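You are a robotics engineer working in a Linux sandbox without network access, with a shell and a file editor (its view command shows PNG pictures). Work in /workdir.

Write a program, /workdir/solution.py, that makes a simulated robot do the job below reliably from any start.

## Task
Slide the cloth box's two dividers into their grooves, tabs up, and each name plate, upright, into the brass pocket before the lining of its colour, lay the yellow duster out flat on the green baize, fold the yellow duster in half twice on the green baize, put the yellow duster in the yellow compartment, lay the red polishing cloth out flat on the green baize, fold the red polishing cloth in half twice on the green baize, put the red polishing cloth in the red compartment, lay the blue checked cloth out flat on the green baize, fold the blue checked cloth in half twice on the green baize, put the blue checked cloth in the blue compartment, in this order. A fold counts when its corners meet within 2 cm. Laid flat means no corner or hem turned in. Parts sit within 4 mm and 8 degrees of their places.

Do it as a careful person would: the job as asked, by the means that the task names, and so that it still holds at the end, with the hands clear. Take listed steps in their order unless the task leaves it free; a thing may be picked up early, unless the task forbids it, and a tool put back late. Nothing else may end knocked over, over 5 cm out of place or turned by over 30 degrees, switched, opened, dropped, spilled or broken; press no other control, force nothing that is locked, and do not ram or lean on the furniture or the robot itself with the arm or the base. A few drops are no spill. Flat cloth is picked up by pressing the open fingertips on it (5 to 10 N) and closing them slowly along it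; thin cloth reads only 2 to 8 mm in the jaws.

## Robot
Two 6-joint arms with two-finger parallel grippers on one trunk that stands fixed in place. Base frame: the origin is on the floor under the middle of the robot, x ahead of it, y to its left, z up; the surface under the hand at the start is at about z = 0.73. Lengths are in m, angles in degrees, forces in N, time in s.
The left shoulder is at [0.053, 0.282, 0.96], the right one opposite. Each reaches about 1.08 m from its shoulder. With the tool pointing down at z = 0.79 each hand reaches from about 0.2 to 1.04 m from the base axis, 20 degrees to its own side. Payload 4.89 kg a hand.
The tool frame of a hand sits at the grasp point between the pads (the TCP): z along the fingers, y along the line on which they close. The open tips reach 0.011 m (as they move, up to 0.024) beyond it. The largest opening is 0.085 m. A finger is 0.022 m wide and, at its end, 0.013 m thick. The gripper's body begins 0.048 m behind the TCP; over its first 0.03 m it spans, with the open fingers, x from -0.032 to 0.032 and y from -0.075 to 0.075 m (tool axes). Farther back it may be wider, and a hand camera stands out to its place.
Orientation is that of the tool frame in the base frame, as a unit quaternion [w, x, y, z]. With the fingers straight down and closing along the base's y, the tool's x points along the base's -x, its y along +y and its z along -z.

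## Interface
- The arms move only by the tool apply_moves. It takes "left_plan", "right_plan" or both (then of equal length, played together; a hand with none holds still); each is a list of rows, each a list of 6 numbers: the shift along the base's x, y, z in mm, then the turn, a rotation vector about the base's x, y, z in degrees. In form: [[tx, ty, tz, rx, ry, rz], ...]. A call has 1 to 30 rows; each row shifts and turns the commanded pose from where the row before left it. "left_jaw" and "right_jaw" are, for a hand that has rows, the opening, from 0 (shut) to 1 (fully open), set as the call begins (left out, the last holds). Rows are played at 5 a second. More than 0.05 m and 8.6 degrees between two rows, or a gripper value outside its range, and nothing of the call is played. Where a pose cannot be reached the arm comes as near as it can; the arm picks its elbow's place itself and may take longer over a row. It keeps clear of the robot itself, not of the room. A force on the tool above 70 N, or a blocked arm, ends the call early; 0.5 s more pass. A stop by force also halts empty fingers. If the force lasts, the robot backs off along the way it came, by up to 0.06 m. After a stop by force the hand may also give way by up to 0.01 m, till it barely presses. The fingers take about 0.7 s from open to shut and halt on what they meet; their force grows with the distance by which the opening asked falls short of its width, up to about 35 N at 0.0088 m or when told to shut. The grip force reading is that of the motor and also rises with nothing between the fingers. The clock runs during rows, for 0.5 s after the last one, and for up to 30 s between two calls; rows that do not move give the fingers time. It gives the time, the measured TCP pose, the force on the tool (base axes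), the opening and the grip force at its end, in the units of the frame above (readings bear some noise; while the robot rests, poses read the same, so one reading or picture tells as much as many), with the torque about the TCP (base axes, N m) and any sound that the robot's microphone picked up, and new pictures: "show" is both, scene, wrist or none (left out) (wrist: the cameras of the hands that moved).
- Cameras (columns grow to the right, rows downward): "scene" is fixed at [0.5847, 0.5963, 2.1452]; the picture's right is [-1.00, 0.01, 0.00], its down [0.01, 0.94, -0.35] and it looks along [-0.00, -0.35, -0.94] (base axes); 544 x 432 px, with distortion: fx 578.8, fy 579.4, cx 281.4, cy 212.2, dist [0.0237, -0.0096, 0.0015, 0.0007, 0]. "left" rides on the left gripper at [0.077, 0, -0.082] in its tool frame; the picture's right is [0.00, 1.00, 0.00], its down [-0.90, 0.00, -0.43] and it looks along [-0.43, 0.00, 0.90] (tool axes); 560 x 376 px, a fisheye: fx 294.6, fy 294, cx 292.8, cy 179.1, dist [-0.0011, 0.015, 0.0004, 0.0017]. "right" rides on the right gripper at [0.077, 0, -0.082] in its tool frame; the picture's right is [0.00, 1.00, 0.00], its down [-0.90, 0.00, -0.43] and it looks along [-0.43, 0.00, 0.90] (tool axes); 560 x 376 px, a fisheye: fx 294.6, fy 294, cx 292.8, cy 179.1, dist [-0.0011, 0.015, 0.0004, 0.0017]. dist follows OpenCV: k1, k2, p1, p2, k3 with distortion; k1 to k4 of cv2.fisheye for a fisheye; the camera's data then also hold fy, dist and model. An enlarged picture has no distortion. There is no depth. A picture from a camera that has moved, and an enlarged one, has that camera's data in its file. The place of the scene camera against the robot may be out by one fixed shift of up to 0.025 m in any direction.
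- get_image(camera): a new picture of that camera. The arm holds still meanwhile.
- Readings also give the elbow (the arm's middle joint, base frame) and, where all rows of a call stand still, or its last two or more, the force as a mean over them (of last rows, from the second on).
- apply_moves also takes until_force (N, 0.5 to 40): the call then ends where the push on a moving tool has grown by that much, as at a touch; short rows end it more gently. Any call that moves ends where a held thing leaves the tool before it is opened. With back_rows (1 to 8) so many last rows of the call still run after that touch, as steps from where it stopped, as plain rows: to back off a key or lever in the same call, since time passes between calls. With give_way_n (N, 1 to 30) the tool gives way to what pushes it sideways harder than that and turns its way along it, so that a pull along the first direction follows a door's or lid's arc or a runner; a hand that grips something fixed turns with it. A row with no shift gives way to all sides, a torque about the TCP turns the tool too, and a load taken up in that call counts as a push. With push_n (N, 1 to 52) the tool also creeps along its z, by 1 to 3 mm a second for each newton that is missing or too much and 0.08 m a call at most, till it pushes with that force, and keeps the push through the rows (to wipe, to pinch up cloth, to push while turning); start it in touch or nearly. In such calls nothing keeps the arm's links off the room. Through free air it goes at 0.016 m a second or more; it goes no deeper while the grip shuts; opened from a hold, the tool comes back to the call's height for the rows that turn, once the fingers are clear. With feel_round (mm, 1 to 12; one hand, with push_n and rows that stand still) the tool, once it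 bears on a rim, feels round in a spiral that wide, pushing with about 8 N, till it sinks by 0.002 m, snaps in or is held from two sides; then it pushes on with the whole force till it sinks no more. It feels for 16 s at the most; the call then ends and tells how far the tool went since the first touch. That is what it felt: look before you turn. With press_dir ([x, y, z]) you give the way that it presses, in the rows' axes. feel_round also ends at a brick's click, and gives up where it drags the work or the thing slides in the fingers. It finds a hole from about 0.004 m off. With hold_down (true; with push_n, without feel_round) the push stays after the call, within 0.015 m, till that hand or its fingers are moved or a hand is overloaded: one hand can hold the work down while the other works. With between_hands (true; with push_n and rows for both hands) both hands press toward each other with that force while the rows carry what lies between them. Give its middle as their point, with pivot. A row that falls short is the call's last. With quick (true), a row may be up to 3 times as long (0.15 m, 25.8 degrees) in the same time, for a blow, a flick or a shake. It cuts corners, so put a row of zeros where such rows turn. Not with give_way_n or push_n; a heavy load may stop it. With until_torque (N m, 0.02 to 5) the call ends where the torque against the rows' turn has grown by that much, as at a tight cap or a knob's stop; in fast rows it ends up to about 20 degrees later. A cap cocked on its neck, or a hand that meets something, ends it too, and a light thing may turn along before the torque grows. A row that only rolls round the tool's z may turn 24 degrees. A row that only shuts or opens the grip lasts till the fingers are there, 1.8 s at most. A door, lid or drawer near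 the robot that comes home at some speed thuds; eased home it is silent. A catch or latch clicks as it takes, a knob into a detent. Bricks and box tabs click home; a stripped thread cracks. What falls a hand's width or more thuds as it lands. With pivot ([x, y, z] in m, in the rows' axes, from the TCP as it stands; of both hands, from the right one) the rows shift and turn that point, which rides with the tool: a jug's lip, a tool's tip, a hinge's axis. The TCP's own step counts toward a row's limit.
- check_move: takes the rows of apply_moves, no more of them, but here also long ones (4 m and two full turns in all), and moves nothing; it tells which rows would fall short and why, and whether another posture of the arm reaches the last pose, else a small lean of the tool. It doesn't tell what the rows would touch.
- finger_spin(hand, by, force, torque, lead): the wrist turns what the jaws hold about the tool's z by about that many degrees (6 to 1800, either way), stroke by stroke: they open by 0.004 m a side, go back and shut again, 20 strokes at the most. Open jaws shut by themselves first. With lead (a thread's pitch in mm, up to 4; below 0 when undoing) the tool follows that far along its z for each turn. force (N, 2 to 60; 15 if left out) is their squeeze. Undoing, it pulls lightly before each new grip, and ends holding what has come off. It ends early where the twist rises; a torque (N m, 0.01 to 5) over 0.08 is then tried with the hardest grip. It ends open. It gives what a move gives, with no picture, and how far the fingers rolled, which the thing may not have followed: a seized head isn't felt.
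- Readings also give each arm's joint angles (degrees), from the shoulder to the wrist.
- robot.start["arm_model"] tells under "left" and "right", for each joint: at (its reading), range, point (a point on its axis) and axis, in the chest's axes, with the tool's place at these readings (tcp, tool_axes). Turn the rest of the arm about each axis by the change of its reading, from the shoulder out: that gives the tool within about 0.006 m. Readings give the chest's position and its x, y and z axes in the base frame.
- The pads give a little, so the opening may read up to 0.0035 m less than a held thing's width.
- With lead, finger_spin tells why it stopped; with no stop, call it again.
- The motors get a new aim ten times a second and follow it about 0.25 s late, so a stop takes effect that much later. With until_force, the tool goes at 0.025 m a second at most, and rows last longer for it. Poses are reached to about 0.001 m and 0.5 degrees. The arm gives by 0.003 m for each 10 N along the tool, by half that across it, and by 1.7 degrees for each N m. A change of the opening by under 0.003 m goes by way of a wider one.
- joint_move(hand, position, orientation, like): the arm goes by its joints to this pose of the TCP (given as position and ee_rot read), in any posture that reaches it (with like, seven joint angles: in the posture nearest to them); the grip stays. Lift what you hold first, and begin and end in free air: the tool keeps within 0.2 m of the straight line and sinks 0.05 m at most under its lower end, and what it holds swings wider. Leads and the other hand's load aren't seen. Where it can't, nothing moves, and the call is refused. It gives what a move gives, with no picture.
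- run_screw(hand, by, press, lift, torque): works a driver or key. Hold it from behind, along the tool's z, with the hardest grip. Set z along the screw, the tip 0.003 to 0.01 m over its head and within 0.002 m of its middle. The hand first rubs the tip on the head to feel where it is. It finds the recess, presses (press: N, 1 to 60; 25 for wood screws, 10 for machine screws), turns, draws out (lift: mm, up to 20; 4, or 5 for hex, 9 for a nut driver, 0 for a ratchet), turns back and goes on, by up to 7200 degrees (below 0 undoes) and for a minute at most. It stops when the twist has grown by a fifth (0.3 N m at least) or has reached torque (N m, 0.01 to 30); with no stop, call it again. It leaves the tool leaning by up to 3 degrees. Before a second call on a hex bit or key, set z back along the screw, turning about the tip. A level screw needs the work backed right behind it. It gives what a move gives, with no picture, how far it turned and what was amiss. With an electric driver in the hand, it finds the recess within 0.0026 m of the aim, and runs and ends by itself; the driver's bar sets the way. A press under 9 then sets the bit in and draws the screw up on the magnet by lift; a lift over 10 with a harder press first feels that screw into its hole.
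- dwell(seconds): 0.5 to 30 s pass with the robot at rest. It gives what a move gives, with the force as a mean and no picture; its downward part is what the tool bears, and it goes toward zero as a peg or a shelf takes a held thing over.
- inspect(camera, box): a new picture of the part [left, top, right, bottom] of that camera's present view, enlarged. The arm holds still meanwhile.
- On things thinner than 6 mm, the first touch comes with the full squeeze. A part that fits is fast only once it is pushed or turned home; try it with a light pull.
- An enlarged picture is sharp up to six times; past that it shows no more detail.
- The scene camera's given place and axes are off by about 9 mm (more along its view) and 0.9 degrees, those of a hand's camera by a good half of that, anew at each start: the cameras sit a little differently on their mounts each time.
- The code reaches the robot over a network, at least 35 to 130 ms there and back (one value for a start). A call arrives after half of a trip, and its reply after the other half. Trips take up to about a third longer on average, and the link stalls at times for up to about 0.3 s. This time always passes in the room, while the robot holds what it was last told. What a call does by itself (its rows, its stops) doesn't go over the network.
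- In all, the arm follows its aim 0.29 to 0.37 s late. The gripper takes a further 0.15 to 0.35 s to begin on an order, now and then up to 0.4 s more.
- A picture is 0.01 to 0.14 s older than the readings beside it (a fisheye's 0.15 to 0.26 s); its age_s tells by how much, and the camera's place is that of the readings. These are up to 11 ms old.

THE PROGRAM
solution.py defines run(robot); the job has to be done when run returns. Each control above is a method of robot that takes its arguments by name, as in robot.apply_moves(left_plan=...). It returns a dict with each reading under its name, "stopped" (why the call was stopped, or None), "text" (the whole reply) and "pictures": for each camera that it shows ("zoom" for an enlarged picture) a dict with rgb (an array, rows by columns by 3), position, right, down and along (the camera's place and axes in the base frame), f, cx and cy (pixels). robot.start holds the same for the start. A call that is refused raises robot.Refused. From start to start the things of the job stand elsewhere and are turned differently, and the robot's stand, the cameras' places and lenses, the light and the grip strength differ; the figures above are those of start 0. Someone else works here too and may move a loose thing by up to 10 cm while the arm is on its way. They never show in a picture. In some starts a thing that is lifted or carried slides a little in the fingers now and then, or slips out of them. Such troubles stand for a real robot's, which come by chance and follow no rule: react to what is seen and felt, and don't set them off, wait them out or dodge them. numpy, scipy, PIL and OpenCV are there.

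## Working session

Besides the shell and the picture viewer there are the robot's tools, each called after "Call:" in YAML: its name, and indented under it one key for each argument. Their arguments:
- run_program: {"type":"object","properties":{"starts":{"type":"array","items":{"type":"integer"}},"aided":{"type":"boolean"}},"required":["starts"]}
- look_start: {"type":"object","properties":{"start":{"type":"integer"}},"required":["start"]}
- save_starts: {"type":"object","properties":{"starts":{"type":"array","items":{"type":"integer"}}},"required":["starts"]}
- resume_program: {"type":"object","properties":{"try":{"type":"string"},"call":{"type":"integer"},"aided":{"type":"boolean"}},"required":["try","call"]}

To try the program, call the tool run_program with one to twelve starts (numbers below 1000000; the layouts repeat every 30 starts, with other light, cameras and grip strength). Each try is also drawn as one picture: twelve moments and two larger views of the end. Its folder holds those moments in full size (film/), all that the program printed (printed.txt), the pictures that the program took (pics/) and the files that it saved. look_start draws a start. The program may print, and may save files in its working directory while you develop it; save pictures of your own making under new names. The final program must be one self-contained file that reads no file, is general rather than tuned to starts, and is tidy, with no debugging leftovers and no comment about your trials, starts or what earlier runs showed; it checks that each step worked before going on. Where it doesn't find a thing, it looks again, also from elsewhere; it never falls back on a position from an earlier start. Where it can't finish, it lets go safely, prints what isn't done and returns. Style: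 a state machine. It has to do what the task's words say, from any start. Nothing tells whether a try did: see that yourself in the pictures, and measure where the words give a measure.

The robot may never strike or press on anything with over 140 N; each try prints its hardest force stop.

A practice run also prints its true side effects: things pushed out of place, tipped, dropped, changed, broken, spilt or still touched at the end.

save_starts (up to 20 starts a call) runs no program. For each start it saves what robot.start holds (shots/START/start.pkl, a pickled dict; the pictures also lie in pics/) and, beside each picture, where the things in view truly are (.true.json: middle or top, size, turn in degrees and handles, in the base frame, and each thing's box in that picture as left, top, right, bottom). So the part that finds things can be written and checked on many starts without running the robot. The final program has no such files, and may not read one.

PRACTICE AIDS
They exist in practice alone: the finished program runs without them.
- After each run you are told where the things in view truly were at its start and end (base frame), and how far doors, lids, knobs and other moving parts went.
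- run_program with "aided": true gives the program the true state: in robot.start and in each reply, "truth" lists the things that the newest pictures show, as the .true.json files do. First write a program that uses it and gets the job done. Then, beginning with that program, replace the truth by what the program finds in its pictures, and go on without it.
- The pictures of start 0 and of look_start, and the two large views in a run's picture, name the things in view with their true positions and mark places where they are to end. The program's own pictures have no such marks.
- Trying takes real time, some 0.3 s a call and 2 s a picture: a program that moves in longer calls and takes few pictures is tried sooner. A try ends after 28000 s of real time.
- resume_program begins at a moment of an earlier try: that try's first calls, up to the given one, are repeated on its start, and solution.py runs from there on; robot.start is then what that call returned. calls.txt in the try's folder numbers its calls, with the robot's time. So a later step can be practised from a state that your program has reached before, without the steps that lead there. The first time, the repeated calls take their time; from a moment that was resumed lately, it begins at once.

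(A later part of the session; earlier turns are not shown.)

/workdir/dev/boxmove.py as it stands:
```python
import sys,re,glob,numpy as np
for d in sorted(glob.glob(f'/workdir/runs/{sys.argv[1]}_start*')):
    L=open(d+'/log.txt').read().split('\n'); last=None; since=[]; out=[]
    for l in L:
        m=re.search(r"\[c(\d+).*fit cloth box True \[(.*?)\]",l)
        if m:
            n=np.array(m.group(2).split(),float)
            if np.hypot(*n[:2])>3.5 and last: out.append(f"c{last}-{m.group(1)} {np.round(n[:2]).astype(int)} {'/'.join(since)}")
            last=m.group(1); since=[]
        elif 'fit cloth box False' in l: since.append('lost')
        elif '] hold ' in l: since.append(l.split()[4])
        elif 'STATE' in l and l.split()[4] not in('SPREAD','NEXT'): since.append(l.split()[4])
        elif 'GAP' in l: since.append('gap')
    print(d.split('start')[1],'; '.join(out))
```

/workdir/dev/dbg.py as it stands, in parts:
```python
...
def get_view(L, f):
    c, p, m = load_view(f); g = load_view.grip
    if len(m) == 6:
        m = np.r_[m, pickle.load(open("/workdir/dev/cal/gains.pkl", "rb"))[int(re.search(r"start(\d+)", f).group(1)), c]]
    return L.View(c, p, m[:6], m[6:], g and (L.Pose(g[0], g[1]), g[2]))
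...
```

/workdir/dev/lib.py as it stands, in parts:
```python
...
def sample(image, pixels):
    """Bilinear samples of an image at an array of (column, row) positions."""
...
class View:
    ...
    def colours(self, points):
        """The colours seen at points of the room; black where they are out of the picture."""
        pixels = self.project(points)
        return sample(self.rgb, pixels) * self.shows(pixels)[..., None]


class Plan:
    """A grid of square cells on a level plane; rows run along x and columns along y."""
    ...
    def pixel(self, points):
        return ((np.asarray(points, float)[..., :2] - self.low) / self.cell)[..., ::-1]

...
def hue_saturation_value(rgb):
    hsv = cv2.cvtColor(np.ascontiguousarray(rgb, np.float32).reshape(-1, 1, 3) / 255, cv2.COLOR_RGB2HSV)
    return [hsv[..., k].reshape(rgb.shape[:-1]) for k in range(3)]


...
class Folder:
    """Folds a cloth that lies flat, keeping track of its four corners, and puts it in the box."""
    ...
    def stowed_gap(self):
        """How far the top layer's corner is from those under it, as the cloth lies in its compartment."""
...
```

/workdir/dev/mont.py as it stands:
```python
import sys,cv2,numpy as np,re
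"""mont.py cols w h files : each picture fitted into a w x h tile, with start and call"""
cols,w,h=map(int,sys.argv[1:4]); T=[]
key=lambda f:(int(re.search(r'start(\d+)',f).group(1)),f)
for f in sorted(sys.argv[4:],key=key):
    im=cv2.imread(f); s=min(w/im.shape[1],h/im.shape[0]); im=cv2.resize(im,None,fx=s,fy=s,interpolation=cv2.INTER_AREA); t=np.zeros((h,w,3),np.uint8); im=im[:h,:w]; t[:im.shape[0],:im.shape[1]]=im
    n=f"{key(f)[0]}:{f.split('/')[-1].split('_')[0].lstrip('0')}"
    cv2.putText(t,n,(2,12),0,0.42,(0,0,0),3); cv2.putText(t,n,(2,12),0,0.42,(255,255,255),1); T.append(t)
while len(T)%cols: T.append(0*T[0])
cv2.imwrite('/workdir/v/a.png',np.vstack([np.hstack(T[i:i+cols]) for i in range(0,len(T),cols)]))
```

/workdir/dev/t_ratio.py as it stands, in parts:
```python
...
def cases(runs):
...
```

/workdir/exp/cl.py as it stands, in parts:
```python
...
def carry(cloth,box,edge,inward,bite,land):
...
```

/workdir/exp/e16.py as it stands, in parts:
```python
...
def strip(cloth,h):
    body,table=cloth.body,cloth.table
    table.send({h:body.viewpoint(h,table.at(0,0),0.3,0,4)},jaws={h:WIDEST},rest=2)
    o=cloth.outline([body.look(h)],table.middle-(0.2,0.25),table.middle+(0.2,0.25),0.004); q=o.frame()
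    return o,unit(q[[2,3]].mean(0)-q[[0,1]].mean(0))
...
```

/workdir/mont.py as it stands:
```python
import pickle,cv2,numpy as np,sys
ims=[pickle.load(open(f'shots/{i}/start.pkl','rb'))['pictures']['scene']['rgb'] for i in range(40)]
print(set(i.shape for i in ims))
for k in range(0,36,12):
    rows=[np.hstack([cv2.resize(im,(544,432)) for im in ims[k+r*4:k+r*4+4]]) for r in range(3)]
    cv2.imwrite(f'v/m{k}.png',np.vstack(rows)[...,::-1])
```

```bash
cd /workdir && cat src/c_table.py; grep -h "fit cloth box False" runs/030_start*/log.txt | wc -l; for s in 65 66 74 82 83; do echo == $s; grep "fit cloth box False\|search cloth box" runs/030_start$s/log.txt | cut -c1-150 | head -7; done
```

```text
# ---------------------------------------------------------------- the table

BAIZE_HALF = (0.1525, 0.175)
TABLE_HALF_WIDTH = 0.52
TABLE_DEPTH = 0.54
NOMINAL_LEVEL = 0.73


def green_middle(views):
    """The middle of the baize as these views show it, or None."""
    plan = Plan((0.1, -1.0), (1.2, 1.0), NOMINAL_LEVEL, 0.004)
    green = sum(coloured(view.colours(plan.points), "green") for view in views) > 0
    rows, columns = np.nonzero(biggest_patch(morph(green, cv2.MORPH_OPEN, 5)))
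    if len(rows) * plan.cell ** 2 < 0.04:
        return None
    low = plan.place([np.percentile(columns, 0.5), np.percentile(rows, 0.5)])
    high = plan.place([np.percentile(columns, 99.5), np.percentile(rows, 99.5)])
    if np.any(np.abs(high - low - 2 * np.array(BAIZE_HALF)) > 0.06):
        return None
    return (low + high) / 2


def calibrate(views, middle, level, level_sigma):
    """Fit the baize's place and the hand cameras' mounts to the baize's edges."""
    def mount(numbers, hand):
        return numbers[4:10] if hand == "left" else numbers[10:16]

    for view in views:
        view.pose = view.given
    fit = fit_edges(views, [Edge(a, b, between("green", "pale")) for a, b in sides(rectangle(*BAIZE_HALF))],
                    lambda numbers: Pose.flat(*numbers[:4] + (*middle, level, 0)),
                    [0.03, 0.03, level_sigma, 3] + [4, 4, 4, 0.5, 0.5, 0.5] * 2, [0.03, 0.01, 0.003, 0.001],
                    lambda numbers, view: view.given.nudged(mount(numbers, view.camera)))
    dbg("calibration", fit.numbers, fit.found)  #DBG
    if np.sort(fit.found)[1] < 60:
        raise Trouble("too little of the baize's edge was seen")
    return fit.place, {hand: mount(fit.numbers, hand) for hand in HANDS}


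class Table:
    """Where the baize and the table are, and the places where idle hands wait."""

    def __init__(self, body):
        self.body = body
        self.middle = self.level = self.near = None

    def at(self, x, y, height=0.0):
        """A point given from the middle of the baize."""
        return np.array([self.middle[0] + x, self.middle[1] + y, self.level + height])

    def shared_spot(self, height=0.0):
        """A point over the baize that both hands reach well."""
        return self.at(-0.03, np.clip(-self.middle[1], -0.07, 0.07), height)

    def waiting_pose(self, hand, busy=()):
        """Where a hand waits: high up on its own side, and well clear of these poses of the other one."""
        base, here, side = self.body.arms[hand].base, self.body.pose(hand), SIDE[hand]
        spot = self.at(-0.08, 0.44 * side, 0.25)
        spot[1] = side * max(side * spot[1], abs(base[1]) + 0.08, *(side * pose.p[1] + 0.27 for pose in busy))
        way = spot[:2] - base[:2]
        pose = self.body.stance(hand, at(base[:2] + unit(way) * np.clip(hypot(*way), 0.4, 0.75), spot[2]))
        return here if here.p[2] > spot[2] - 0.03 and side * (here.p[1] - pose.p[1]) > -0.02 else pose

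    def make_way(self, hand, *poses):
        """Send the other hand out of the way of one that is to take these poses."""
        self.send({OTHER[hand]: self.waiting_pose(OTHER[hand], [self.body.pose(hand), *poses])})

    def bring(self, hand, pose, jaw=None, rest=0, onward=()):
        """Send one hand to a pose, and the other out of its way there and on through more poses."""
        aside = self.waiting_pose(OTHER[hand], [self.body.pose(hand), pose, *onward])
        self.send({OTHER[hand]: aside, hand: pose}, None if jaw is None else {hand: jaw}, rest)

    def send(self, goals, jaws=None, rest=0):
        """Bring hands to these poses over the top of things. What is held stays held."""
        body = self.body
        jaws = {hand: width for hand, width in (jaws or {}).items() if not body.loaded(hand)}
        goals = {hand: goal for hand, goal in goals.items() if hand in jaws or not body.is_at(hand, goal)}
        if not goals:
            return
        paths = {}
        for hand, goal in goals.items():
            here = body.pose(hand)
            paths[hand] = [self.raised(hand, here), self.raised(hand, goal), goal]
        keep = [k for k in range(2) if any(
            np.linalg.norm(path[k].p - (path[2] if k else body.pose(hand)).p) > 0.005 for hand, path in paths.items())]
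        paths = {hand: [path[k] for k in keep + [2]] for hand, path in paths.items()}
        if len(paths) == 1 or body.passable(paths):
            body.hurry(paths, jaws=jaws, rest=rest)
            return
        for hand in sorted(paths, key=lambda hand: not body.passable({hand: paths[hand]})):
            body.hurry({hand: paths[hand]}, jaws={hand: jaws[hand]} if hand in jaws else None, rest=rest)

    def raised(self, hand, pose, height=0.125):
        """The pose lifted to at least this height, and drawn toward the shoulder if the arm is too short for that."""
        arm, lifted = self.body.arms[hand], Pose(at(pose.p, max(pose.p[2], self.level + height)), pose.r)
        drawn = (lifted.shifted(at(unit((arm.base - pose.p)[:2]) * far, 0)) for far in np.arange(0, 0.06, 0.005))
        return next((pose for pose in drawn if arm.slack(pose) > 0), lifted)

    def untangle(self):
        """Move the hands up and apart by small steps, one at a time, until the arms are well clear of each other."""
        body = self.body
        for _ in range(8):
            poses = {hand: body.pose(hand) for hand in HANDS}
            if body.clearance(poses) > 0.04:
                return
            steps = [{hand: poses[hand].shifted(0.04 * unit(way))} for hand in HANDS
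                     for way in product((-1, 0, 1), (-1, 0, 1), (0, 1)) if any(way)]
            for step in sorted(steps, key=lambda step: -body.clearance({**poses, **step})):
                (hand, pose), = step.items()
                if body.reaches(hand, pose) and body.room(pose, body.jaws[hand]) > 0.003 and body.passable({hand: [pose]}):
                    body.follow({hand: [pose]}, step=0.02)
                    break

    def set_down(self, hand):
        """Lower what a hand holds until it touches, let go of it, and rise."""
        body = self.body
        body.shift({hand: (self.level + 0.03 - body.pose(hand).p[2]) * UP}, step=0.005, until_force=3)
        body.stay([hand], 1, jaw=body.opening(hand) + 0.015)
        body.shift({hand: 0.08 * UP})

    def supports(self, points, margin):
        """Which of these points are over the table, at least so far from its edges."""
        (low, high), points = self.bounds, np.asarray(points)[..., :2]
        return np.all((points > low + margin) & (points < high - margin), axis=-1)

    def find_baize(self):
        body = self.body
        views = [View(camera, picture) for camera, picture in body.robot.start["pictures"].items()]
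        middle = green_middle(views)
        for sideways in (0.12, 0.12, -0.2):
            if middle is not None:
                break
            body.shift({hand: [0, sideways * SIDE[hand], 0] for hand in HANDS})
            views += [body.look(camera) for camera in HANDS + ("scene",)]
            middle = green_middle(views[-3:])
            middle = green_middle(views) if middle is None else middle
        if middle is None:
            raise Trouble("the green baize was not found")
        self.middle, self.level = middle, NOMINAL_LEVEL

    def survey(self):
        """Find the baize, calibrate both hand cameras on it, and feel the table's height."""
        body = self.body
        self.find_baize()
        views = []
        for hand in HANDS:
            poses = [body.viewpoint(hand, self.at(0, 0), distance, yaw * SIDE[hand], 17, lean)
                     for yaw, distance, lean in ((70, 0.30, 0), (0, 0.27, 14), (-70, 0.30, 0), (0, 0.37, 0))]
            self.make_way(hand, *poses)
            for pose in poses:
                self.send({hand: pose}, rest=2)
                views.append(body.look(hand))
        for hand in HANDS:
            self.balance(hand, [view for view in views if view.camera == hand])
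        baize, _ = calibrate(views, self.middle, self.level, 0.02)
        self.middle, self.level = baize.p[:2], baize.p[2]
        hand = "right" if body.reaches("right", Pose(self.at(0, -0.1, 0.1), pointing())) else "left"
        self.level = self.feel_level(hand)
        baize, mounts = calibrate(views, self.middle, self.level, 1e-6)
        self.middle = baize.p[:2]
        body.mounts.update(mounts)
        self.near = self.find_near_edge(views)
        body.wall = self.near + TABLE_DEPTH - 0.01
        dbg("table", self.middle, self.level, self.near)  #DBG
        return views

    def balance(self, camera, views):
        """Set a camera's colours, and those of its views, so that the table top beside the baize is grey."""
        points = [self.at(x, y) for x, y in product(np.linspace(-0.13, 0.13, 20), (-0.23, -0.21, 0.21, 0.23, 0.25))]
        colours = np.vstack([view.colours(points) for view in views])
        white = np.median(colours[coloured(colours, "pale")], axis=0)
        self.body.gains[camera] = white.mean() / white
        for view in views:
            view.rgb = balanced(view.rgb, self.body.gains[camera])

    def feel_level(self, hand):
        body = self.body
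        spot = Pose(self.at(0, 0.1 * SIDE[hand], 0.125), pointing())
        self.bring(hand, spot, 0.02)
        body.travel({hand: [Pose(at(spot.p, self.level + tip_reach(0.02) + 0.012), spot.r)]}, step=0.03)
        if body.shift({hand: -0.024 * UP}, step=0.003, until_force=3):
            raise Trouble("the table was not felt where it was seen")
        body.stay([hand], 3)
        level = body.pose(hand).p[2] - tip_reach(0.02)
        dbg("touch", level, body.force(hand))  #DBG
        body.shift({hand: 0.1 * UP}, jaws={hand: WIDEST})
        return level

    def find_near_edge(self, views):
        edge = Edge(at((0, 0.17), 0), at((0, -0.17), 0), lambda a, b: coloured(a, "pale") & (a.sum(-1) > 1.1 * b.sum(-1)))
        guess = Pose(self.at(-BAIZE_HALF[0] - 0.017, 0))
        return fit_edges(views, [edge], lambda numbers: guess.shifted([numbers[0], 0, 0]), [0.01], [0.008, 0.002]).place.p[0]

    @property
    def bounds(self):
        """Two opposite corners of the table top."""
        return (np.array([self.near, self.middle[1] - TABLE_HALF_WIDTH]),
                np.array([self.near + TABLE_DEPTH, self.middle[1] + TABLE_HALF_WIDTH]))

    def overview(self, ahead=0.0):
        """Four views that cover the table between them."""
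        views = []
        for sideways in (0.16, 0.4):
            self.send({hand: self.body.viewpoint(hand, self.at(ahead, sideways * SIDE[hand]), 0.48, 0, 14)
                       for hand in HANDS}, jaws={hand: WIDEST for hand in HANDS}, rest=2)
            views += [self.body.look(hand) for hand in HANDS]
        return views

    def nearest_hand(self, point):
        return min(HANDS, key=lambda hand: np.linalg.norm(self.body.arms[hand].base[:2] - point[:2]))

    def close_views(self, point, distance, apart, hand=None):
        """Two views of a point, from either side of it."""
        body, hand = self.body, hand or self.nearest_hand(point)
        views = []
        for side in sorted((-1, 1), key=lambda side: side * (point[1] - body.pose(hand).p[1])):
            pose = body.viewpoint(hand, point + [0, side * apart / 2, 0], distance, 0, 16)
            self.bring(hand, pose, WIDEST, rest=2)
            views.append(body.look(hand))
        return views

    def free(self, plan, margin=0.002, without=()):
        """The cells of a plan that no obstacle stands on."""
        mask = np.ones(plan.shape, bool)
        for name, blocks in self.body.obstacles.items():
            for place, half in blocks if name not in without else ():
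                mask &= ~plan.region(place(rectangle(*half[:2] + margin)))
        return mask

    def visible(self, view, plan):
        """The cells of a plan that a view shows, with no obstacle on or before them."""
        mask, eye, level = view.sees(plan.points), view.pose.p, plan.points[0, 0, 2]
        for blocks in self.body.obstacles.values():
            for place, half in blocks:
                corners = place(np.array(list(product(*zip(-half - 0.003, half + 0.003)))))
                if half[2] > 0.005:
                    shadow = eye + (corners - eye) * (level - eye[2]) / (corners[:, 2:] - eye[2])
                    mask &= ~plan.region(cv2.convexHull(shadow[:, :2].astype(np.float32))[:, 0])
        return mask
54
== 65
[c29 t40 r63] search cloth box 0.78 [ 0.7872 -0.0059  0.7301] -91.99999999999999 ('off', [-3.7, 1.4, 0.1], -1.0, 0)
[c1065 t1592 r4511] fit cloth box False [0.4674 0.6326 0.1177] [53. 50.] 0.29 0.77 ('off', [0.1, -0.6, 0.1], -0.0, 0)
[c1071 t1598 r4524] fit cloth box False [ 0.6258  0.3111 -0.1193] [52. 51.] 0.3 0.78 ('off', [0.2, -0.5, 0.1], -0.2, 0)
[c1275 t1921 r5782] fit cloth box False [0.0204 0.7872 0.1866] [52. 51.] 0.29 0.76 ('off', [0.4, -0.7, 0.1], -0.0, 0)
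[c1281 t1926 r5791] fit cloth box False [-0.0531  0.7184 -0.1354] [49. 50.] 0.28 0.76 ('off', [1.1, 0.3, 0.1], -0.1, 0)
== 66
[c29 t41 r69] search cloth box 0.76 [ 0.7873 -0.1637  0.7303] -90.00000000000001 ('off', [-4.7, -0.7, 0.3], 1.0, 0)
[c828 t1247 r3123] fit cloth box False [-0.1876 -0.7231 -0.2274] [62. 41.] 0.28 0.78 ('off', [-1.7, 0.7, 0.3], -0.1, 0)
[c832 t1250 r3134] fit cloth box False [ 0.6494  0.5379 -0.1301] [162.  76.] 0.27 0.93 ('off', [-0.5, -0.2, 0.3], -0.0, 0)
[c838 t1255 r3158] search cloth box 0.74 [ 0.7873 -0.1597  0.7303] -89.00000000000003 ('off', [-11.7, 3.2, 0.3], 1.0, 0)
[c842 t1262 r3173] fit cloth box False [ 1.3527  1.0227 -0.0272] [168.  80.] 0.28 0.93 ('off', [-0.3, 0.0, 0.3], -0.0, 0)
[c848 t1267 r3194] search cloth box 0.74 [ 0.7993 -0.1637  0.7303] -89.00000000000003 ('off', [0.3, -0.8, 0.3], 1.0, 0)
[c852 t1274 r3209] fit cloth box False [ 0.4399  0.7628 -0.1244] [164.  74.] 0.27 0.93 ('off', [-0.2, 0.6, 0.3], -0.1, 0)
== 74
[c29 t43 r63] search cloth box 0.74 [ 0.8291 -0.2474  0.7301] -91.0 ('off', [-4.9, -0.3, 0.1], 0.0, 0)
[c716 t1152 r2732] fit cloth box False [ 0.0095  2.3648 -0.031 ] [43. 50.] 0.26 0.79 ('off', [3.3, 1.2, 0.1], 0.2, 0)
[c722 t1158 r2742] fit cloth box False [0.6782 2.7333 0.3479] [53. 50.] 0.27 0.8 ('off', [2.6, 0.6, 0.1], 0.5, 0)
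== 82
[c29 t42 r68] search cloth box 0.68 [ 0.784  -0.1281  0.7302] -93.00000000000003 ('off', [-5.0, 3.3, 0.2], -1.0, 0)
[c926 t1428 r4028] fit cloth box False [-0.135   0.6869 -0.1111] [50. 52.] 0.28 0.78 ('off', [0.3, -0.6, 0.2], 0.4, 0)
[c930 t1431 r4038] fit cloth box False [-1.6562  0.7215 -0.0863] [138.  70.] 0.24 0.92 ('off', [0.4, 0.9, 0.2], 0.5, 0)
[c936 t1436 r4057] search cloth box 0.69 [ 0.78   -0.1361  0.7302] -91.0 ('off', [-12.0, -3.9, 0.2], 2.0, 0)
[c940 t1444 r4071] fit cloth box False [0.1171 0.9227 0.0314] [142. 103.] 0.28 0.93 ('off', [1.1, 0.1, 0.2], 0.5, 0)
[c946 t1449 r4091] search cloth box 0.76 [ 0.792  -0.1321  0.7302] -93.00000000000003 ('off', [0.0, 0.3, 0.2], -0.0, 0)
[c950 t1456 r4104] fit cloth box False [-0.1705  0.2194  0.0675] [143. 108.] 0.29 0.93 ('off', [0.7, -0.0, 0.2], 0.5, 0)
== 83
[c29 t39 r59] search cloth box 0.71 [ 0.7795 -0.1321  0.7302] -91.99999999999999 ('off', [-1.5, -0.8, 0.2], 0.0, 0)
[c857 t1328 r3730] fit cloth box False [-0.7268 -0.3249 -0.0731] [44. 52.] 0.27 0.78 ('off', [-0.5, 0.2, 0.2], 0.2, 0)
[c861 t1332 r3739] fit cloth box False [-0.9002 -0.0477  0.0942] [136. 103.] 0.27 0.92 ('off', [-0.2, 0.3, 0.2], 0.3, 0)
[c867 t1337 r3757] search cloth box 0.75 [ 0.7995 -0.1321  0.7302] -91.99999999999999 ('off', [14.5, 0.2, 0.2], 1.0, 0)
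[c871 t1344 r3770] fit cloth box False [ 0.1753  0.3979 -0.1421] [145. 104.] 0.28 0.92 ('off', [-0.2, -0.1, 0.2], 0.3, 0)
[c877 t1349 r3786] search cloth box 0.78 [ 0.7875 -0.1321  0.7302] -93.00000000000003 ('off', [2.5, 0.3, 0.2], -0.0, 0)
[c877 t1349 r3787] fit cloth box False [ 0.4828 -3.1761  0.4278] [162. 111.] 0.28 0.77 ('off', [-0.7, -0.1, 0.2], 0.4, 0)
```

```bash
cd /workdir && grep -h "fit cloth box False" runs/030_start*/log.txt | awk '{print}' | sed 's/.*False//' | awk -F']' '{print $2"]"$3}' | cut -c1-70 | sort -k3 | awk 'NR%2' | head -40; cat dev/t_boxed.py; cat dev/lay.py | head -20
```

```text
 [2. 1.] 0.0 0.36 ('off', [-48.4, -11.0, 0.2
 [8. 8.] 0.04 0.45 ('off', [-56.0, -12.3, 0.3
 [138.  70.] 0.24 0.92 ('off', [0.4, 0.9, 0.2
 [41. 30.] 0.25 0.69 ('off', [-0.5, 1.5, 0.3
 [145.  77.] 0.25 0.93 ('off', [0.6, 0.1, 0.2
 [43. 51.] 0.26 0.77 ('off', [0.4, -0.2, 0.2
 [136.  93.] 0.26 0.92 ('off', [0.9, -0.7, 0.2
 [154.  74.] 0.26 0.93 ('off', [-0.7, 0.2, 0.3
 [48. 29.] 0.27 0.7 ('off', [-1.4, 1.5, 0.3
 [44. 52.] 0.27 0.78 ('off', [-0.5, 0.2, 0.2
 [53. 50.] 0.27 0.8 ('off', [2.6, 0.6, 0.1
 [154.  80.] 0.27 0.92 ('off', [-0.2, 0.1, 0.3
 [144.  91.] 0.27 0.92 ('off', [0.5, -0.7, 0.2
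 [162.  76.] 0.27 0.93 ('off', [-0.5, -0.2, 0.3
 [161.  81.] 0.27 0.93 ('off', [-0.6, 0.4, 0.3
 [49. 50.] 0.28 0.76 ('off', [1.1, 0.3, 0.1
 [61. 42.] 0.28 0.78 ('off', [-1.5, 0.4, 0.3
 [50. 52.] 0.28 0.78 ('off', [0.3, -0.6, 0.2
 [139. 102.] 0.28 0.92 ('off', [1.1, 0.3, 0.2
 [136. 111.] 0.28 0.93 ('off', [0.6, -0.1, 0.2
 [195.  93.] 0.29 0.76 ('off', [-1.1, 0.8, 0.3
 [52. 51.] 0.29 0.76 ('off', [0.4, -0.7, 0.1
 [167. 110.] 0.29 0.78 ('off', [-0.8, -0.1, 0.2
 [120.  14.] 0.29 0.8 ('off', [-1.0, 1.6, 0.0
 [105.  16.] 0.3 0.77 ('off', [-1.0, 1.7, 0.0
 [ 8. 18.] 0.06 0.65 ('off', [-20.5, 1.4, 0.3
 [ 0. 30.] 0.08 0.62 ('off', [-33.4, 1.3, 0.2
from t_ratio import *
import types
T=[]
for d,colour,place,e,n,c in cases(sorted(g for r in sys.argv[1:] for g in glob.glob(f'../runs/{r}_start*'))):
    f=L.Folder.__new__(L.Folder); f.cloth=types.SimpleNamespace(colour=colour,box=types.SimpleNamespace(compartment=lambda c:place))
    f.empty=get_view(L,e); f.view_into_box=lambda:get_view(L,n); f.open_corner=np.array([-1,-1.]); 
    for l in open(d+'/log.txt'):
        m=re.match(r'\[c(\d+) .*carry.*\[(.*)\]$',l.strip())
        if m and int(m.group(1))<c: f.open_corner=np.array(m.group(2).split(),float)
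    ims=[]; D.dbg_image=L.dbg_image=lambda name,rgb: ims.append(rgb)
    try: g=f.stowed_gap()
    except Exception as x: print(d,c,x); continue
    print(d[-2:],c,round(g*1000) if g<9 else g,end='; '); t=np.hstack([cv2.resize(np.uint8(im)[...,::-1],(190,190)) for im in ims[1:]]); cv2.putText(t,d.split('start')[1]+f':{c} {g*1000:.0f}',(2,12),0,0.45,(255,255,255),1); T.append(t)
while len(T)%8: T.append(0*T[0])
cv2.imwrite('../v/a.png',np.vstack([np.hstack(T[i:i+8]) for i in range(0,len(T),8)]))
import json,glob,numpy as np,pickle
def truth(n):
    T={}
    for f in glob.glob(f'/workdir/shots/{n}/**/*.true.json',recursive=True):
        d=json.load(open(f)); d=d if isinstance(d,list) else d.get('things',d)
        for t in d:
            k=t['name']; p=t.get('middle',t.get('top',t.get('centre')))
            if k=='divider':
                T.setdefault(k,[])
                if not any(np.allclose(p,q['centre']) for q in T[k]): T[k].append(t)
            else: T[k]=t
    return T
if __name__=='__main__':
    for n in range(30):
        T=truth(n); b=np.array(T['green baize']['top'])
        def f(k):
            if k not in T: return ' '*20
            t=T[k]; p=np.array(t.get('middle',t.get('top',t.get('centre'))))-b
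            return f"({p[0]:+.3f},{p[1]:+.3f},{t.get('yaw',0):+4.0f})"
        print(n,b[:2],f('cloth box'),f('slotted block'),f('plate block'),f('yellow duster'),f('red polishing cloth'),f('blue checked cloth'))
```

```bash
cd /workdir && grep "fit cloth box False" runs/030_start*/log.txt | awk '$0 ~ /\] 0\.0[0-9]* /' | cut -c1-170; python3 dev/boxmove.py 030 | cut -c1-330
```

```text
runs/030_start66/log.txt:[c858 t1279 r3233] fit cloth box False [-8.7251 33.5663 -7.3274] [ 9. 19.] 0.06 0.65 ('off', [-20.7, 2.2, 0.3], 4.7, 0)
runs/030_start66/log.txt:[c894 t1324 r3371] fit cloth box False [-7.9087 33.5856 -7.1824] [ 8. 18.] 0.06 0.65 ('off', [-20.5, 1.4, 0.3], 4.8, 0)
runs/030_start66/log.txt:[c1103 t1640 r4874] fit cloth box False [ -8.917  -10.666   -0.0006] [8. 8.] 0.04 0.45 ('off', [-56.0, -12.3, 0.3], 14.0, 0)
runs/030_start83/log.txt:[c887 t1367 r3823] fit cloth box False [-1.0743  0.025  -1.7535] [ 0. 30.] 0.08 0.62 ('off', [-33.4, 1.3, 0.2], 0.2, 0)
runs/030_start83/log.txt:[c960 t1480 r4128] fit cloth box False [ 0.  0. -0.] [0. 0.] 0.0 0.36 ('off', [-51.5, -18.9, 0.2], -1.0, 0)
runs/030_start83/log.txt:[c964 t1485 r4137] fit cloth box False [-8.0202  2.9938  0.4921] [2. 1.] 0.0 0.36 ('off', [-48.4, -11.0, 0.2], -0.5, 0)
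61 c211-231 [-1  6] side
65 c392-411 [0 6] side
66 c214-233 [0 8] leg; c812-838 [ 2 10] lost/lost; c848-862 [ 4 -8] lost/lost/lost/lost; c862-874 [ 2 11] lost/lost; c884-898 [ 3 -8] lost/lost/lost/lost; c1057-1083 [ 2 10] lost/lost; c1083-1140 [-3 -3] lost/lost/lost/lost/lost/lost/lost/lost/lost/RECOVER/FETCH
68 c768-788 [0 5] FOLD_ONCE; c879-898 [0 5] hem
70 c220-240 [0 4] hem
73 c1000-1020 [-1  4] side; c1067-1087 [  0 -11] hem
74 c886-906 [0 5] hem; c945-964 [0 6] hem
75 c220-240 [0 6] side
78 c510-530 [0 6] hem
80 c506-510 [3 3] gap/STOW; c525-547 [-3 -2] gap/FETCH; c761-781 [0 4] hem
82 c898-936 [-4 12] lost/lost; c946-956 [0 4] lost; c1072-1098 [0 8] lost/lost; c1108-1118 [0 8] lost
83 c829-867 [  1 -15] lost/lost; c867-970 [-4  3] lost/lost/lost/lost/lost/lost/lost/RECOVER/FETCH/RECOVER/FETCH/RECOVER/FETCH/RECOVER/FETCH/RECOVER/FETCH/lost/lost
```

```bash
cd /workdir && f=""; for x in 73:472 75:390 82:363 83:506 65:553 70:906; do s=${x%:*}; c=${x#*:}; f="$f $(ls runs/030_start$s/dbg/*.jpg | awk -F/ -v c=$c '{n=substr($4,1,4)+0; if(n<c){p=$0} else if(!d){print p; print $0; d=1}}')"; done; python3 dev/mont.py 4 350 300 $f; grep -A14 "^\[c4[45][0-9] .*fold two" runs/030_start73/log.txt | cut -c1-200 | head -20
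```

```text
(no output)
```

View /workdir/v/a.png

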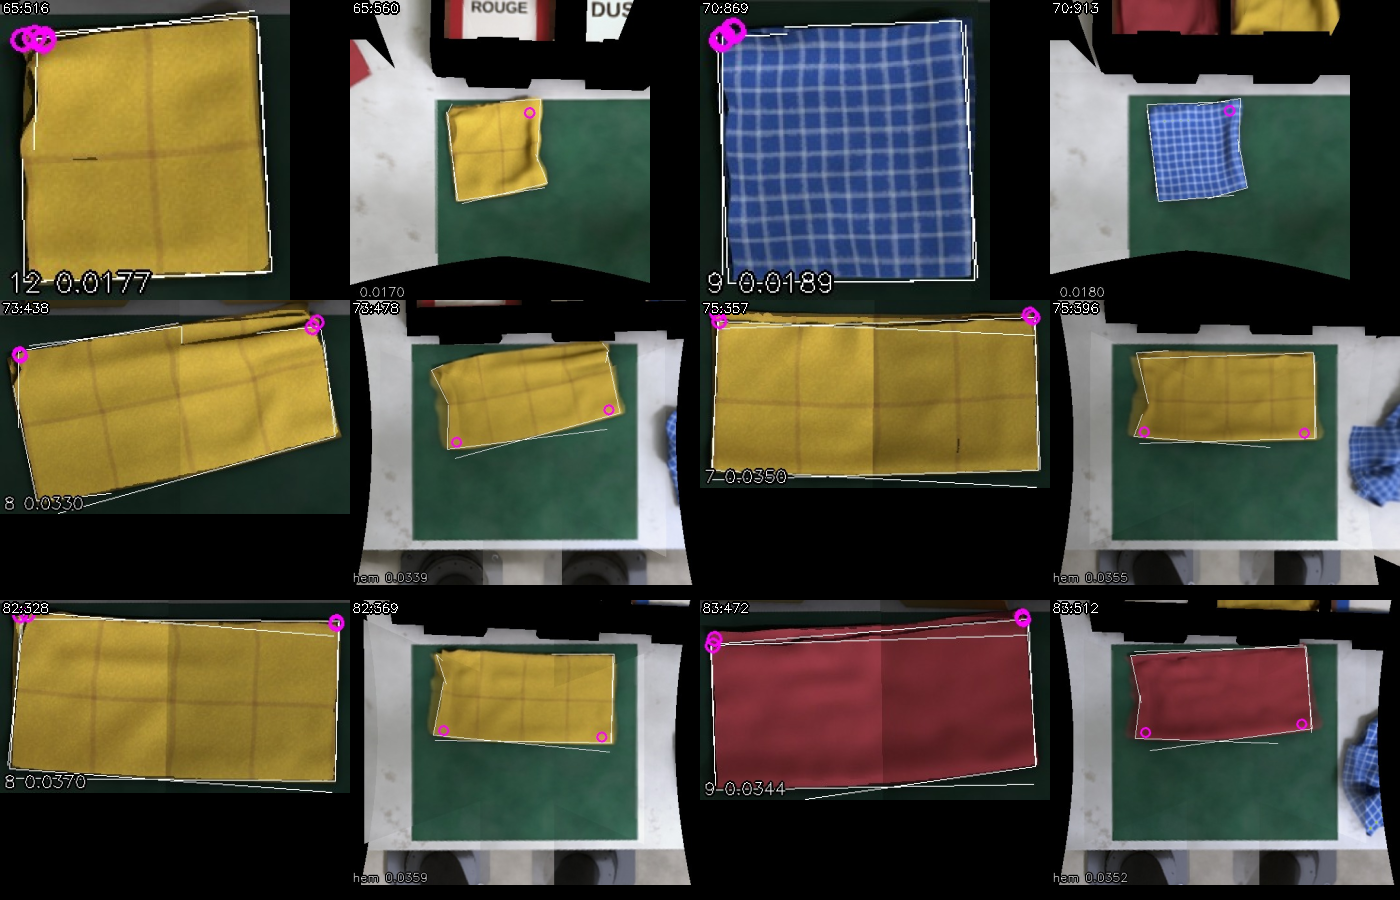

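```bash
cd /workdir/dev && cat t_ratio.py | head -30 && sed -i 's/while len(T)%8: T.append(0\*T\[0\])/while len(T)%7: T.append(0*T[0])/; s/T\[i:i+8\]) for i in range(0,len(T),8)/T[i:i+7]) for i in range(0,len(T),7)/' t_boxed.py && python3 t_boxed.py 030
```

```text
import sys,re,glob; import lib as L; from dbg import *; import dbg as D
L._S['off']=True
def cases(runs):
    for d in runs:
        empty=None; seen=0
        for l in open(d+'/log.txt'):
            m=re.match(r'\[c(\d+) t\d+ r\d+\] (carry|STOWED) (.*)',l)
            if not m: continue
            c=int(m.group(1))
            if m.group(2)=='carry': empty=c
            else:
                w=m.group(3).replace('[',' ').replace(']',' ').split()
                yield d,w[0],L.Pose.flat(*map(float,w[1:5])),f'{d}/views/{empty:04d}.pkl',f'{d}/views/{c:04d}.pkl',c
if __name__=='__main__':
    T=[]
    for d,colour,place,e,n,c in cases(sorted(glob.glob('../runs/029_start*'))):
        plan=L.Plan(place.p[:2]-0.125,place.p[:2]+0.125,place.p[2]+0.004,0.001)
        now,before=(cv2.GaussianBlur(get_view(L,f).colours(plan.points),(0,0),1) for f in (n,e))
        ratio=np.max((now+4)/(before+4),axis=-1)
        im=cv2.applyColorMap(np.uint8(np.clip((ratio-0.7)/0.9,0,1)*255),cv2.COLORMAP_TURBO)
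        t=np.hstack([np.uint8(now.clip(0,255))[::-1,::-1,::-1],im[::-1,::-1]]); t=cv2.resize(t,(370,185)); cv2.putText(t,d.split('start')[1]+f':{c}',(2,12),0,0.45,(255,255,255),1); T.append(t)
    while len(T)%4: T.append(0*T[0])
    cv2.imwrite('../v/a.png',np.vstack([np.hstack(T[i:i+4]) for i in range(0,len(T),4)]))
61 334 21; 61 587 28; 65 336 13; 65 344 15; 65 843 inf; 66 395 4; 66 536 20; 66 543 inf; 66 713 4; 68 400 28; 68 591 4; 68 840 9; 68 1019 4; 70 378 3; 70 538 inf; 70 702 2; 70 1139 6; 73 930 3; 74 429 11; 75 555 12; 75 562 10; 78 303 46; 78 311 22; 78 314 21; 78 317 21; 78 478 10; 78 623 8; 78 1005 2; 80 344 18; 80 353 5; 80 526 1; 80 1094 8; 82 566 10; 82 699 16; 82 707 2; 83 346 11; 83 675 6; 83 1169 21; 83 1177 16; 83 1185 11; 
```

View /workdir/v/a.png

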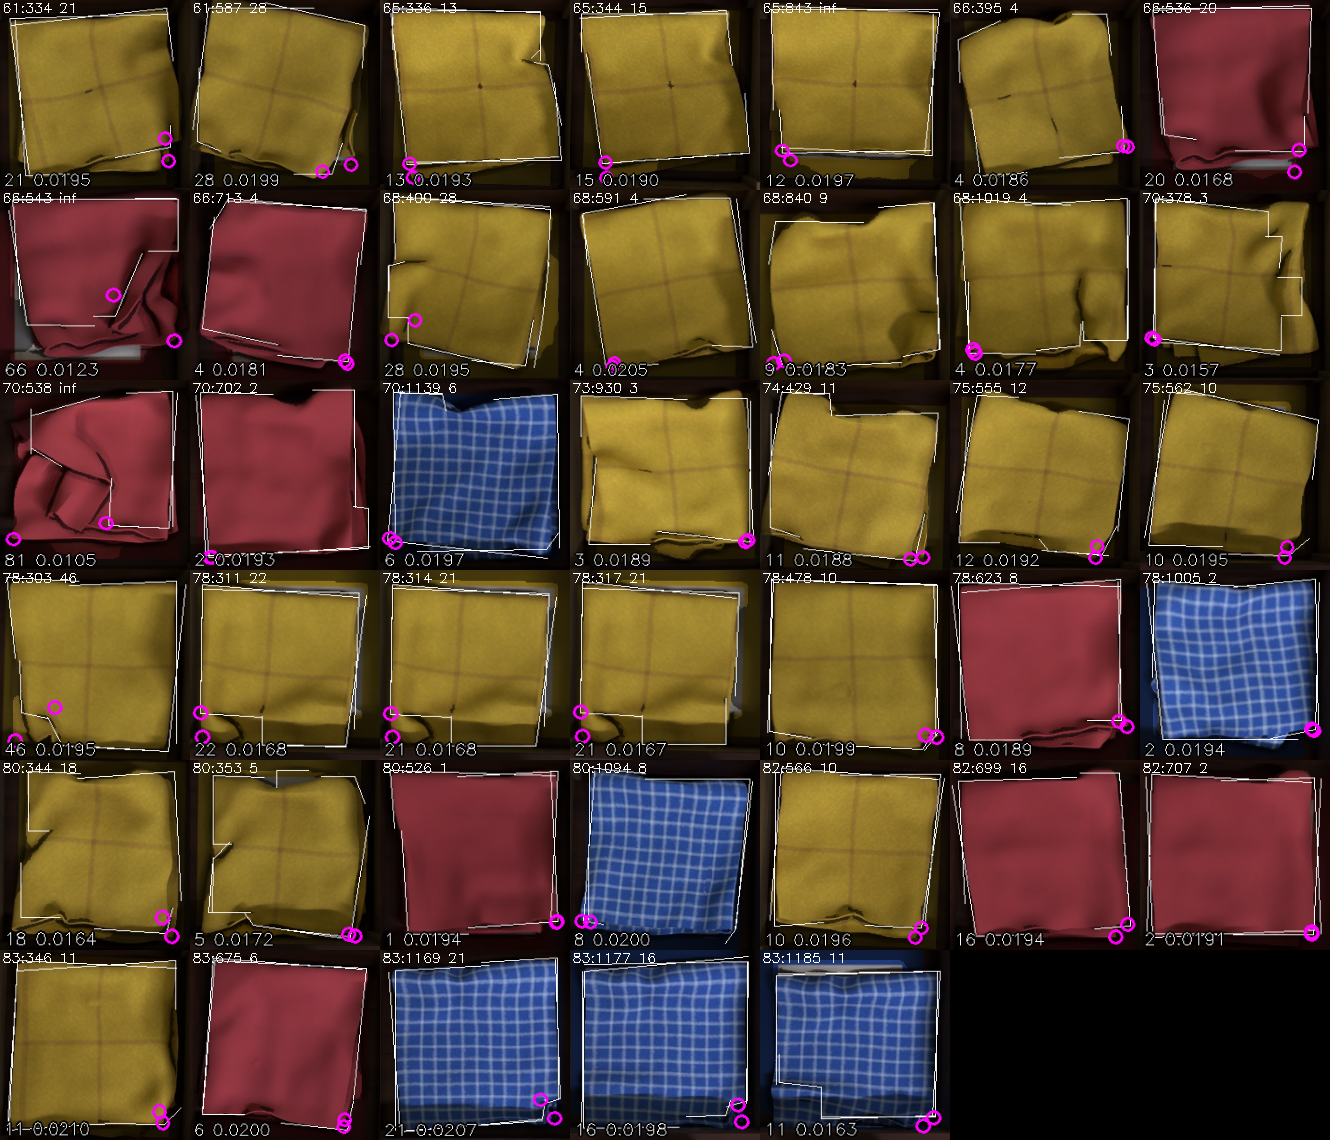

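```bash
cd /workdir/dev && cat > t_boxed2.py <<'E'
from t_ratio import *
import types
T=[]; want=set(sys.argv[1:])
for d,colour,place,e,n,c in cases(sorted(glob.glob(f'../runs/0[23]*_start*'))[::-1][:24]):
    if f"{d.split('start')[1]}:{c}" not in want: continue
    f=L.Folder.__new__(L.Folder); f.cloth=types.SimpleNamespace(colour=colour,box=types.SimpleNamespace(compartment=lambda c:place))
    f.empty=get_view(L,e); v=get_view(L,n); f.view_into_box=lambda:v; f.open_corner=np.array([-1,-1.]); 
    for l in open(d+'/log.txt'):
        m=re.match(r'\[c(\d+) .*carry.*\[(.*)\]$',l.strip())
        if m and int(m.group(1))<c: f.open_corner=np.array(m.group(2).split(),float)
    g=f.stowed_gap()
    plan=L.Plan(place.p[:2]-0.095,place.p[:2]+0.095,place.p[2]+0.004,0.00055)
    im=np.ascontiguousarray(np.uint8(np.clip(v.colours(plan.points)*1.25,0,255))[...,::-1])
    for p in f.whole.points[::4]: cv2.circle(im,tuple(int(x) for x in plan.pixel(p)),0,(255,255,255),-1)
    u,s,_=f.mending
    for p in (u,u+s): cv2.circle(im,tuple(int(x) for x in plan.pixel(p)),4,(255,0,255),1)
    t=np.ascontiguousarray(im[::-1,::-1]); cv2.putText(t,d.split('start')[1]+f':{c} {g*1000:.0f}',(2,12),0,0.45,(255,255,255),1); T.append(t)
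while len(T)%4: T.append(0*T[0])
cv2.imwrite('../v/a.png',np.vstack([np.hstack(T[i:i+4]) for i in range(0,len(T),4)]))
E
python3 t_boxed2.py 65:843 65:336 83:1169 68:400 61:587 78:303 61:334 82:699 80:344 66:536 74:429 75:555
```

```text
(no output)
```

View /workdir/v/a.png

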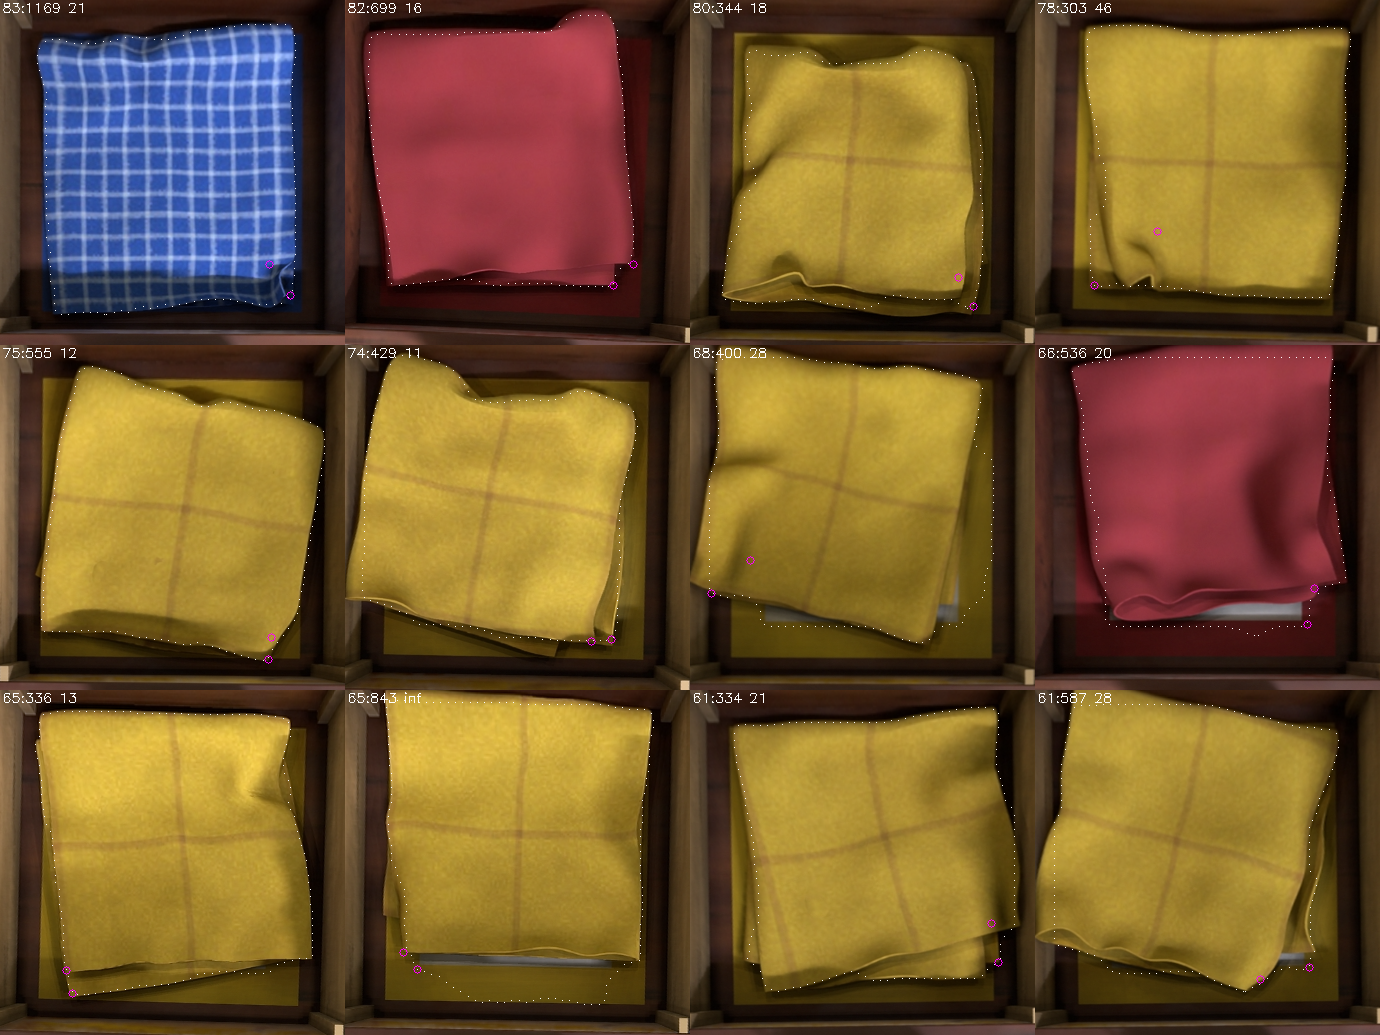

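```bash
cd /workdir/dev && cat > t_sat.py <<'E'
from t_ratio import *
T=[]; want=set(sys.argv[1:])
for d,colour,place,e,n,c in cases(sorted(glob.glob(f'../runs/030_start*'))):
    plan=L.Plan(place.p[:2]-0.095,place.p[:2]+0.095,place.p[2]+0.004,0.001)
    now,before=(cv2.GaussianBlur(get_view(L,f).colours(plan.points),(0,0),1) for f in (n,e))
    ring=place(L.ring(0.064,0.066,0,spacing=0.004)); px=plan.pixel(ring)
    lin=np.median(L.sample(before,px),axis=0); cl=np.median(now[60:130,60:130].reshape(-1,3),axis=0)
    hs=lambda c:np.round([float(x[0]) for x in L.hue_saturation_value(c[None])],2)
    if c%3==0: print(d[-2:],c,colour,lin.round(),hs(lin),cl.round(),hs(cl))
    if f"{d.split('start')[1]}:{c}" not in want: continue
    s=L.hue_saturation_value(now)[1]; s0=hs(lin)[1]; s1=hs(cl)[1]
    im=cv2.applyColorMap(np.uint8(np.clip(0.25+0.5*(s-s0)/(s1-s0),0,1)*255),cv2.COLORMAP_TURBO)
    t=np.hstack([np.uint8(now.clip(0,255))[::-1,::-1,::-1],im[::-1,::-1]]); t=cv2.resize(t,(460,230)); cv2.putText(t,d.split('start')[1]+f':{c}',(2,12),0,0.45,(255,255,255),1); T.append(t)
while len(T)%3: T.append(0*T[0])
cv2.imwrite('../v/a.png',np.vstack([np.hstack(T[i:i+3]) for i in range(0,len(T),3)]))
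E
python3 t_sat.py 65:843 65:336 83:1169 68:400 61:587 78:303 61:334 82:699 80:344 66:536 70:1139 75:555
```

```text
65 336 yellow [111.  89.  19.] [45.57  0.83  0.44] [143. 115.  41.] [44.07  0.72  0.56]
65 843 yellow [95. 76. 14.] [45.73  0.85  0.37] [137. 111.  39.] [44.2   0.72  0.54]
66 543 red [79. 23. 25.] [358.19   0.7    0.31] [122.  46.  54.] [353.91   0.62   0.48]
68 591 yellow [98. 78. 15.] [45.31  0.85  0.39] [131. 106.  37.] [44.4   0.72  0.51]
68 840 yellow [96. 77. 15.] [46.24  0.85  0.38] [141. 114.  40.] [44.18  0.72  0.55]
70 378 yellow [87. 70. 13.] [46.02  0.85  0.34] [124. 100.  35.] [44.04  0.72  0.48]
70 702 red [79. 24. 24.] [359.88   0.7    0.31] [136.  51.  58.] [354.87   0.62   0.53]
73 930 yellow [105.  86.  19.] [46.36  0.82  0.41] [168. 140.  52.] [45.87  0.69  0.66]
74 429 yellow [105.  86.  23.] [46.19  0.78  0.41] [153. 126.  48.] [44.48  0.69  0.6 ]
75 555 yellow [125. 103.  26.] [46.58  0.79  0.49] [145. 119.  44.] [44.68  0.7   0.57]
78 303 yellow [94. 77. 17.] [46.7   0.82  0.37] [143. 119.  43.] [45.5   0.7   0.56]
78 1005 blue [ 30.  54. 107.] [221.13   0.72   0.42] [ 73.  98. 160.] [222.4    0.55   0.63]
82 699 red [72. 21. 21.] [359.1    0.72   0.28] [129.  48.  56.] [354.29   0.63   0.51]
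83 675 red [81. 25. 26.] [358.76   0.69   0.32] [127.  48.  57.] [353.07   0.62   0.5 ]
83 1185 blue [ 28.  52. 106.] [221.66   0.73   0.42] [ 65.  87. 147.] [223.33   0.56   0.58]
```

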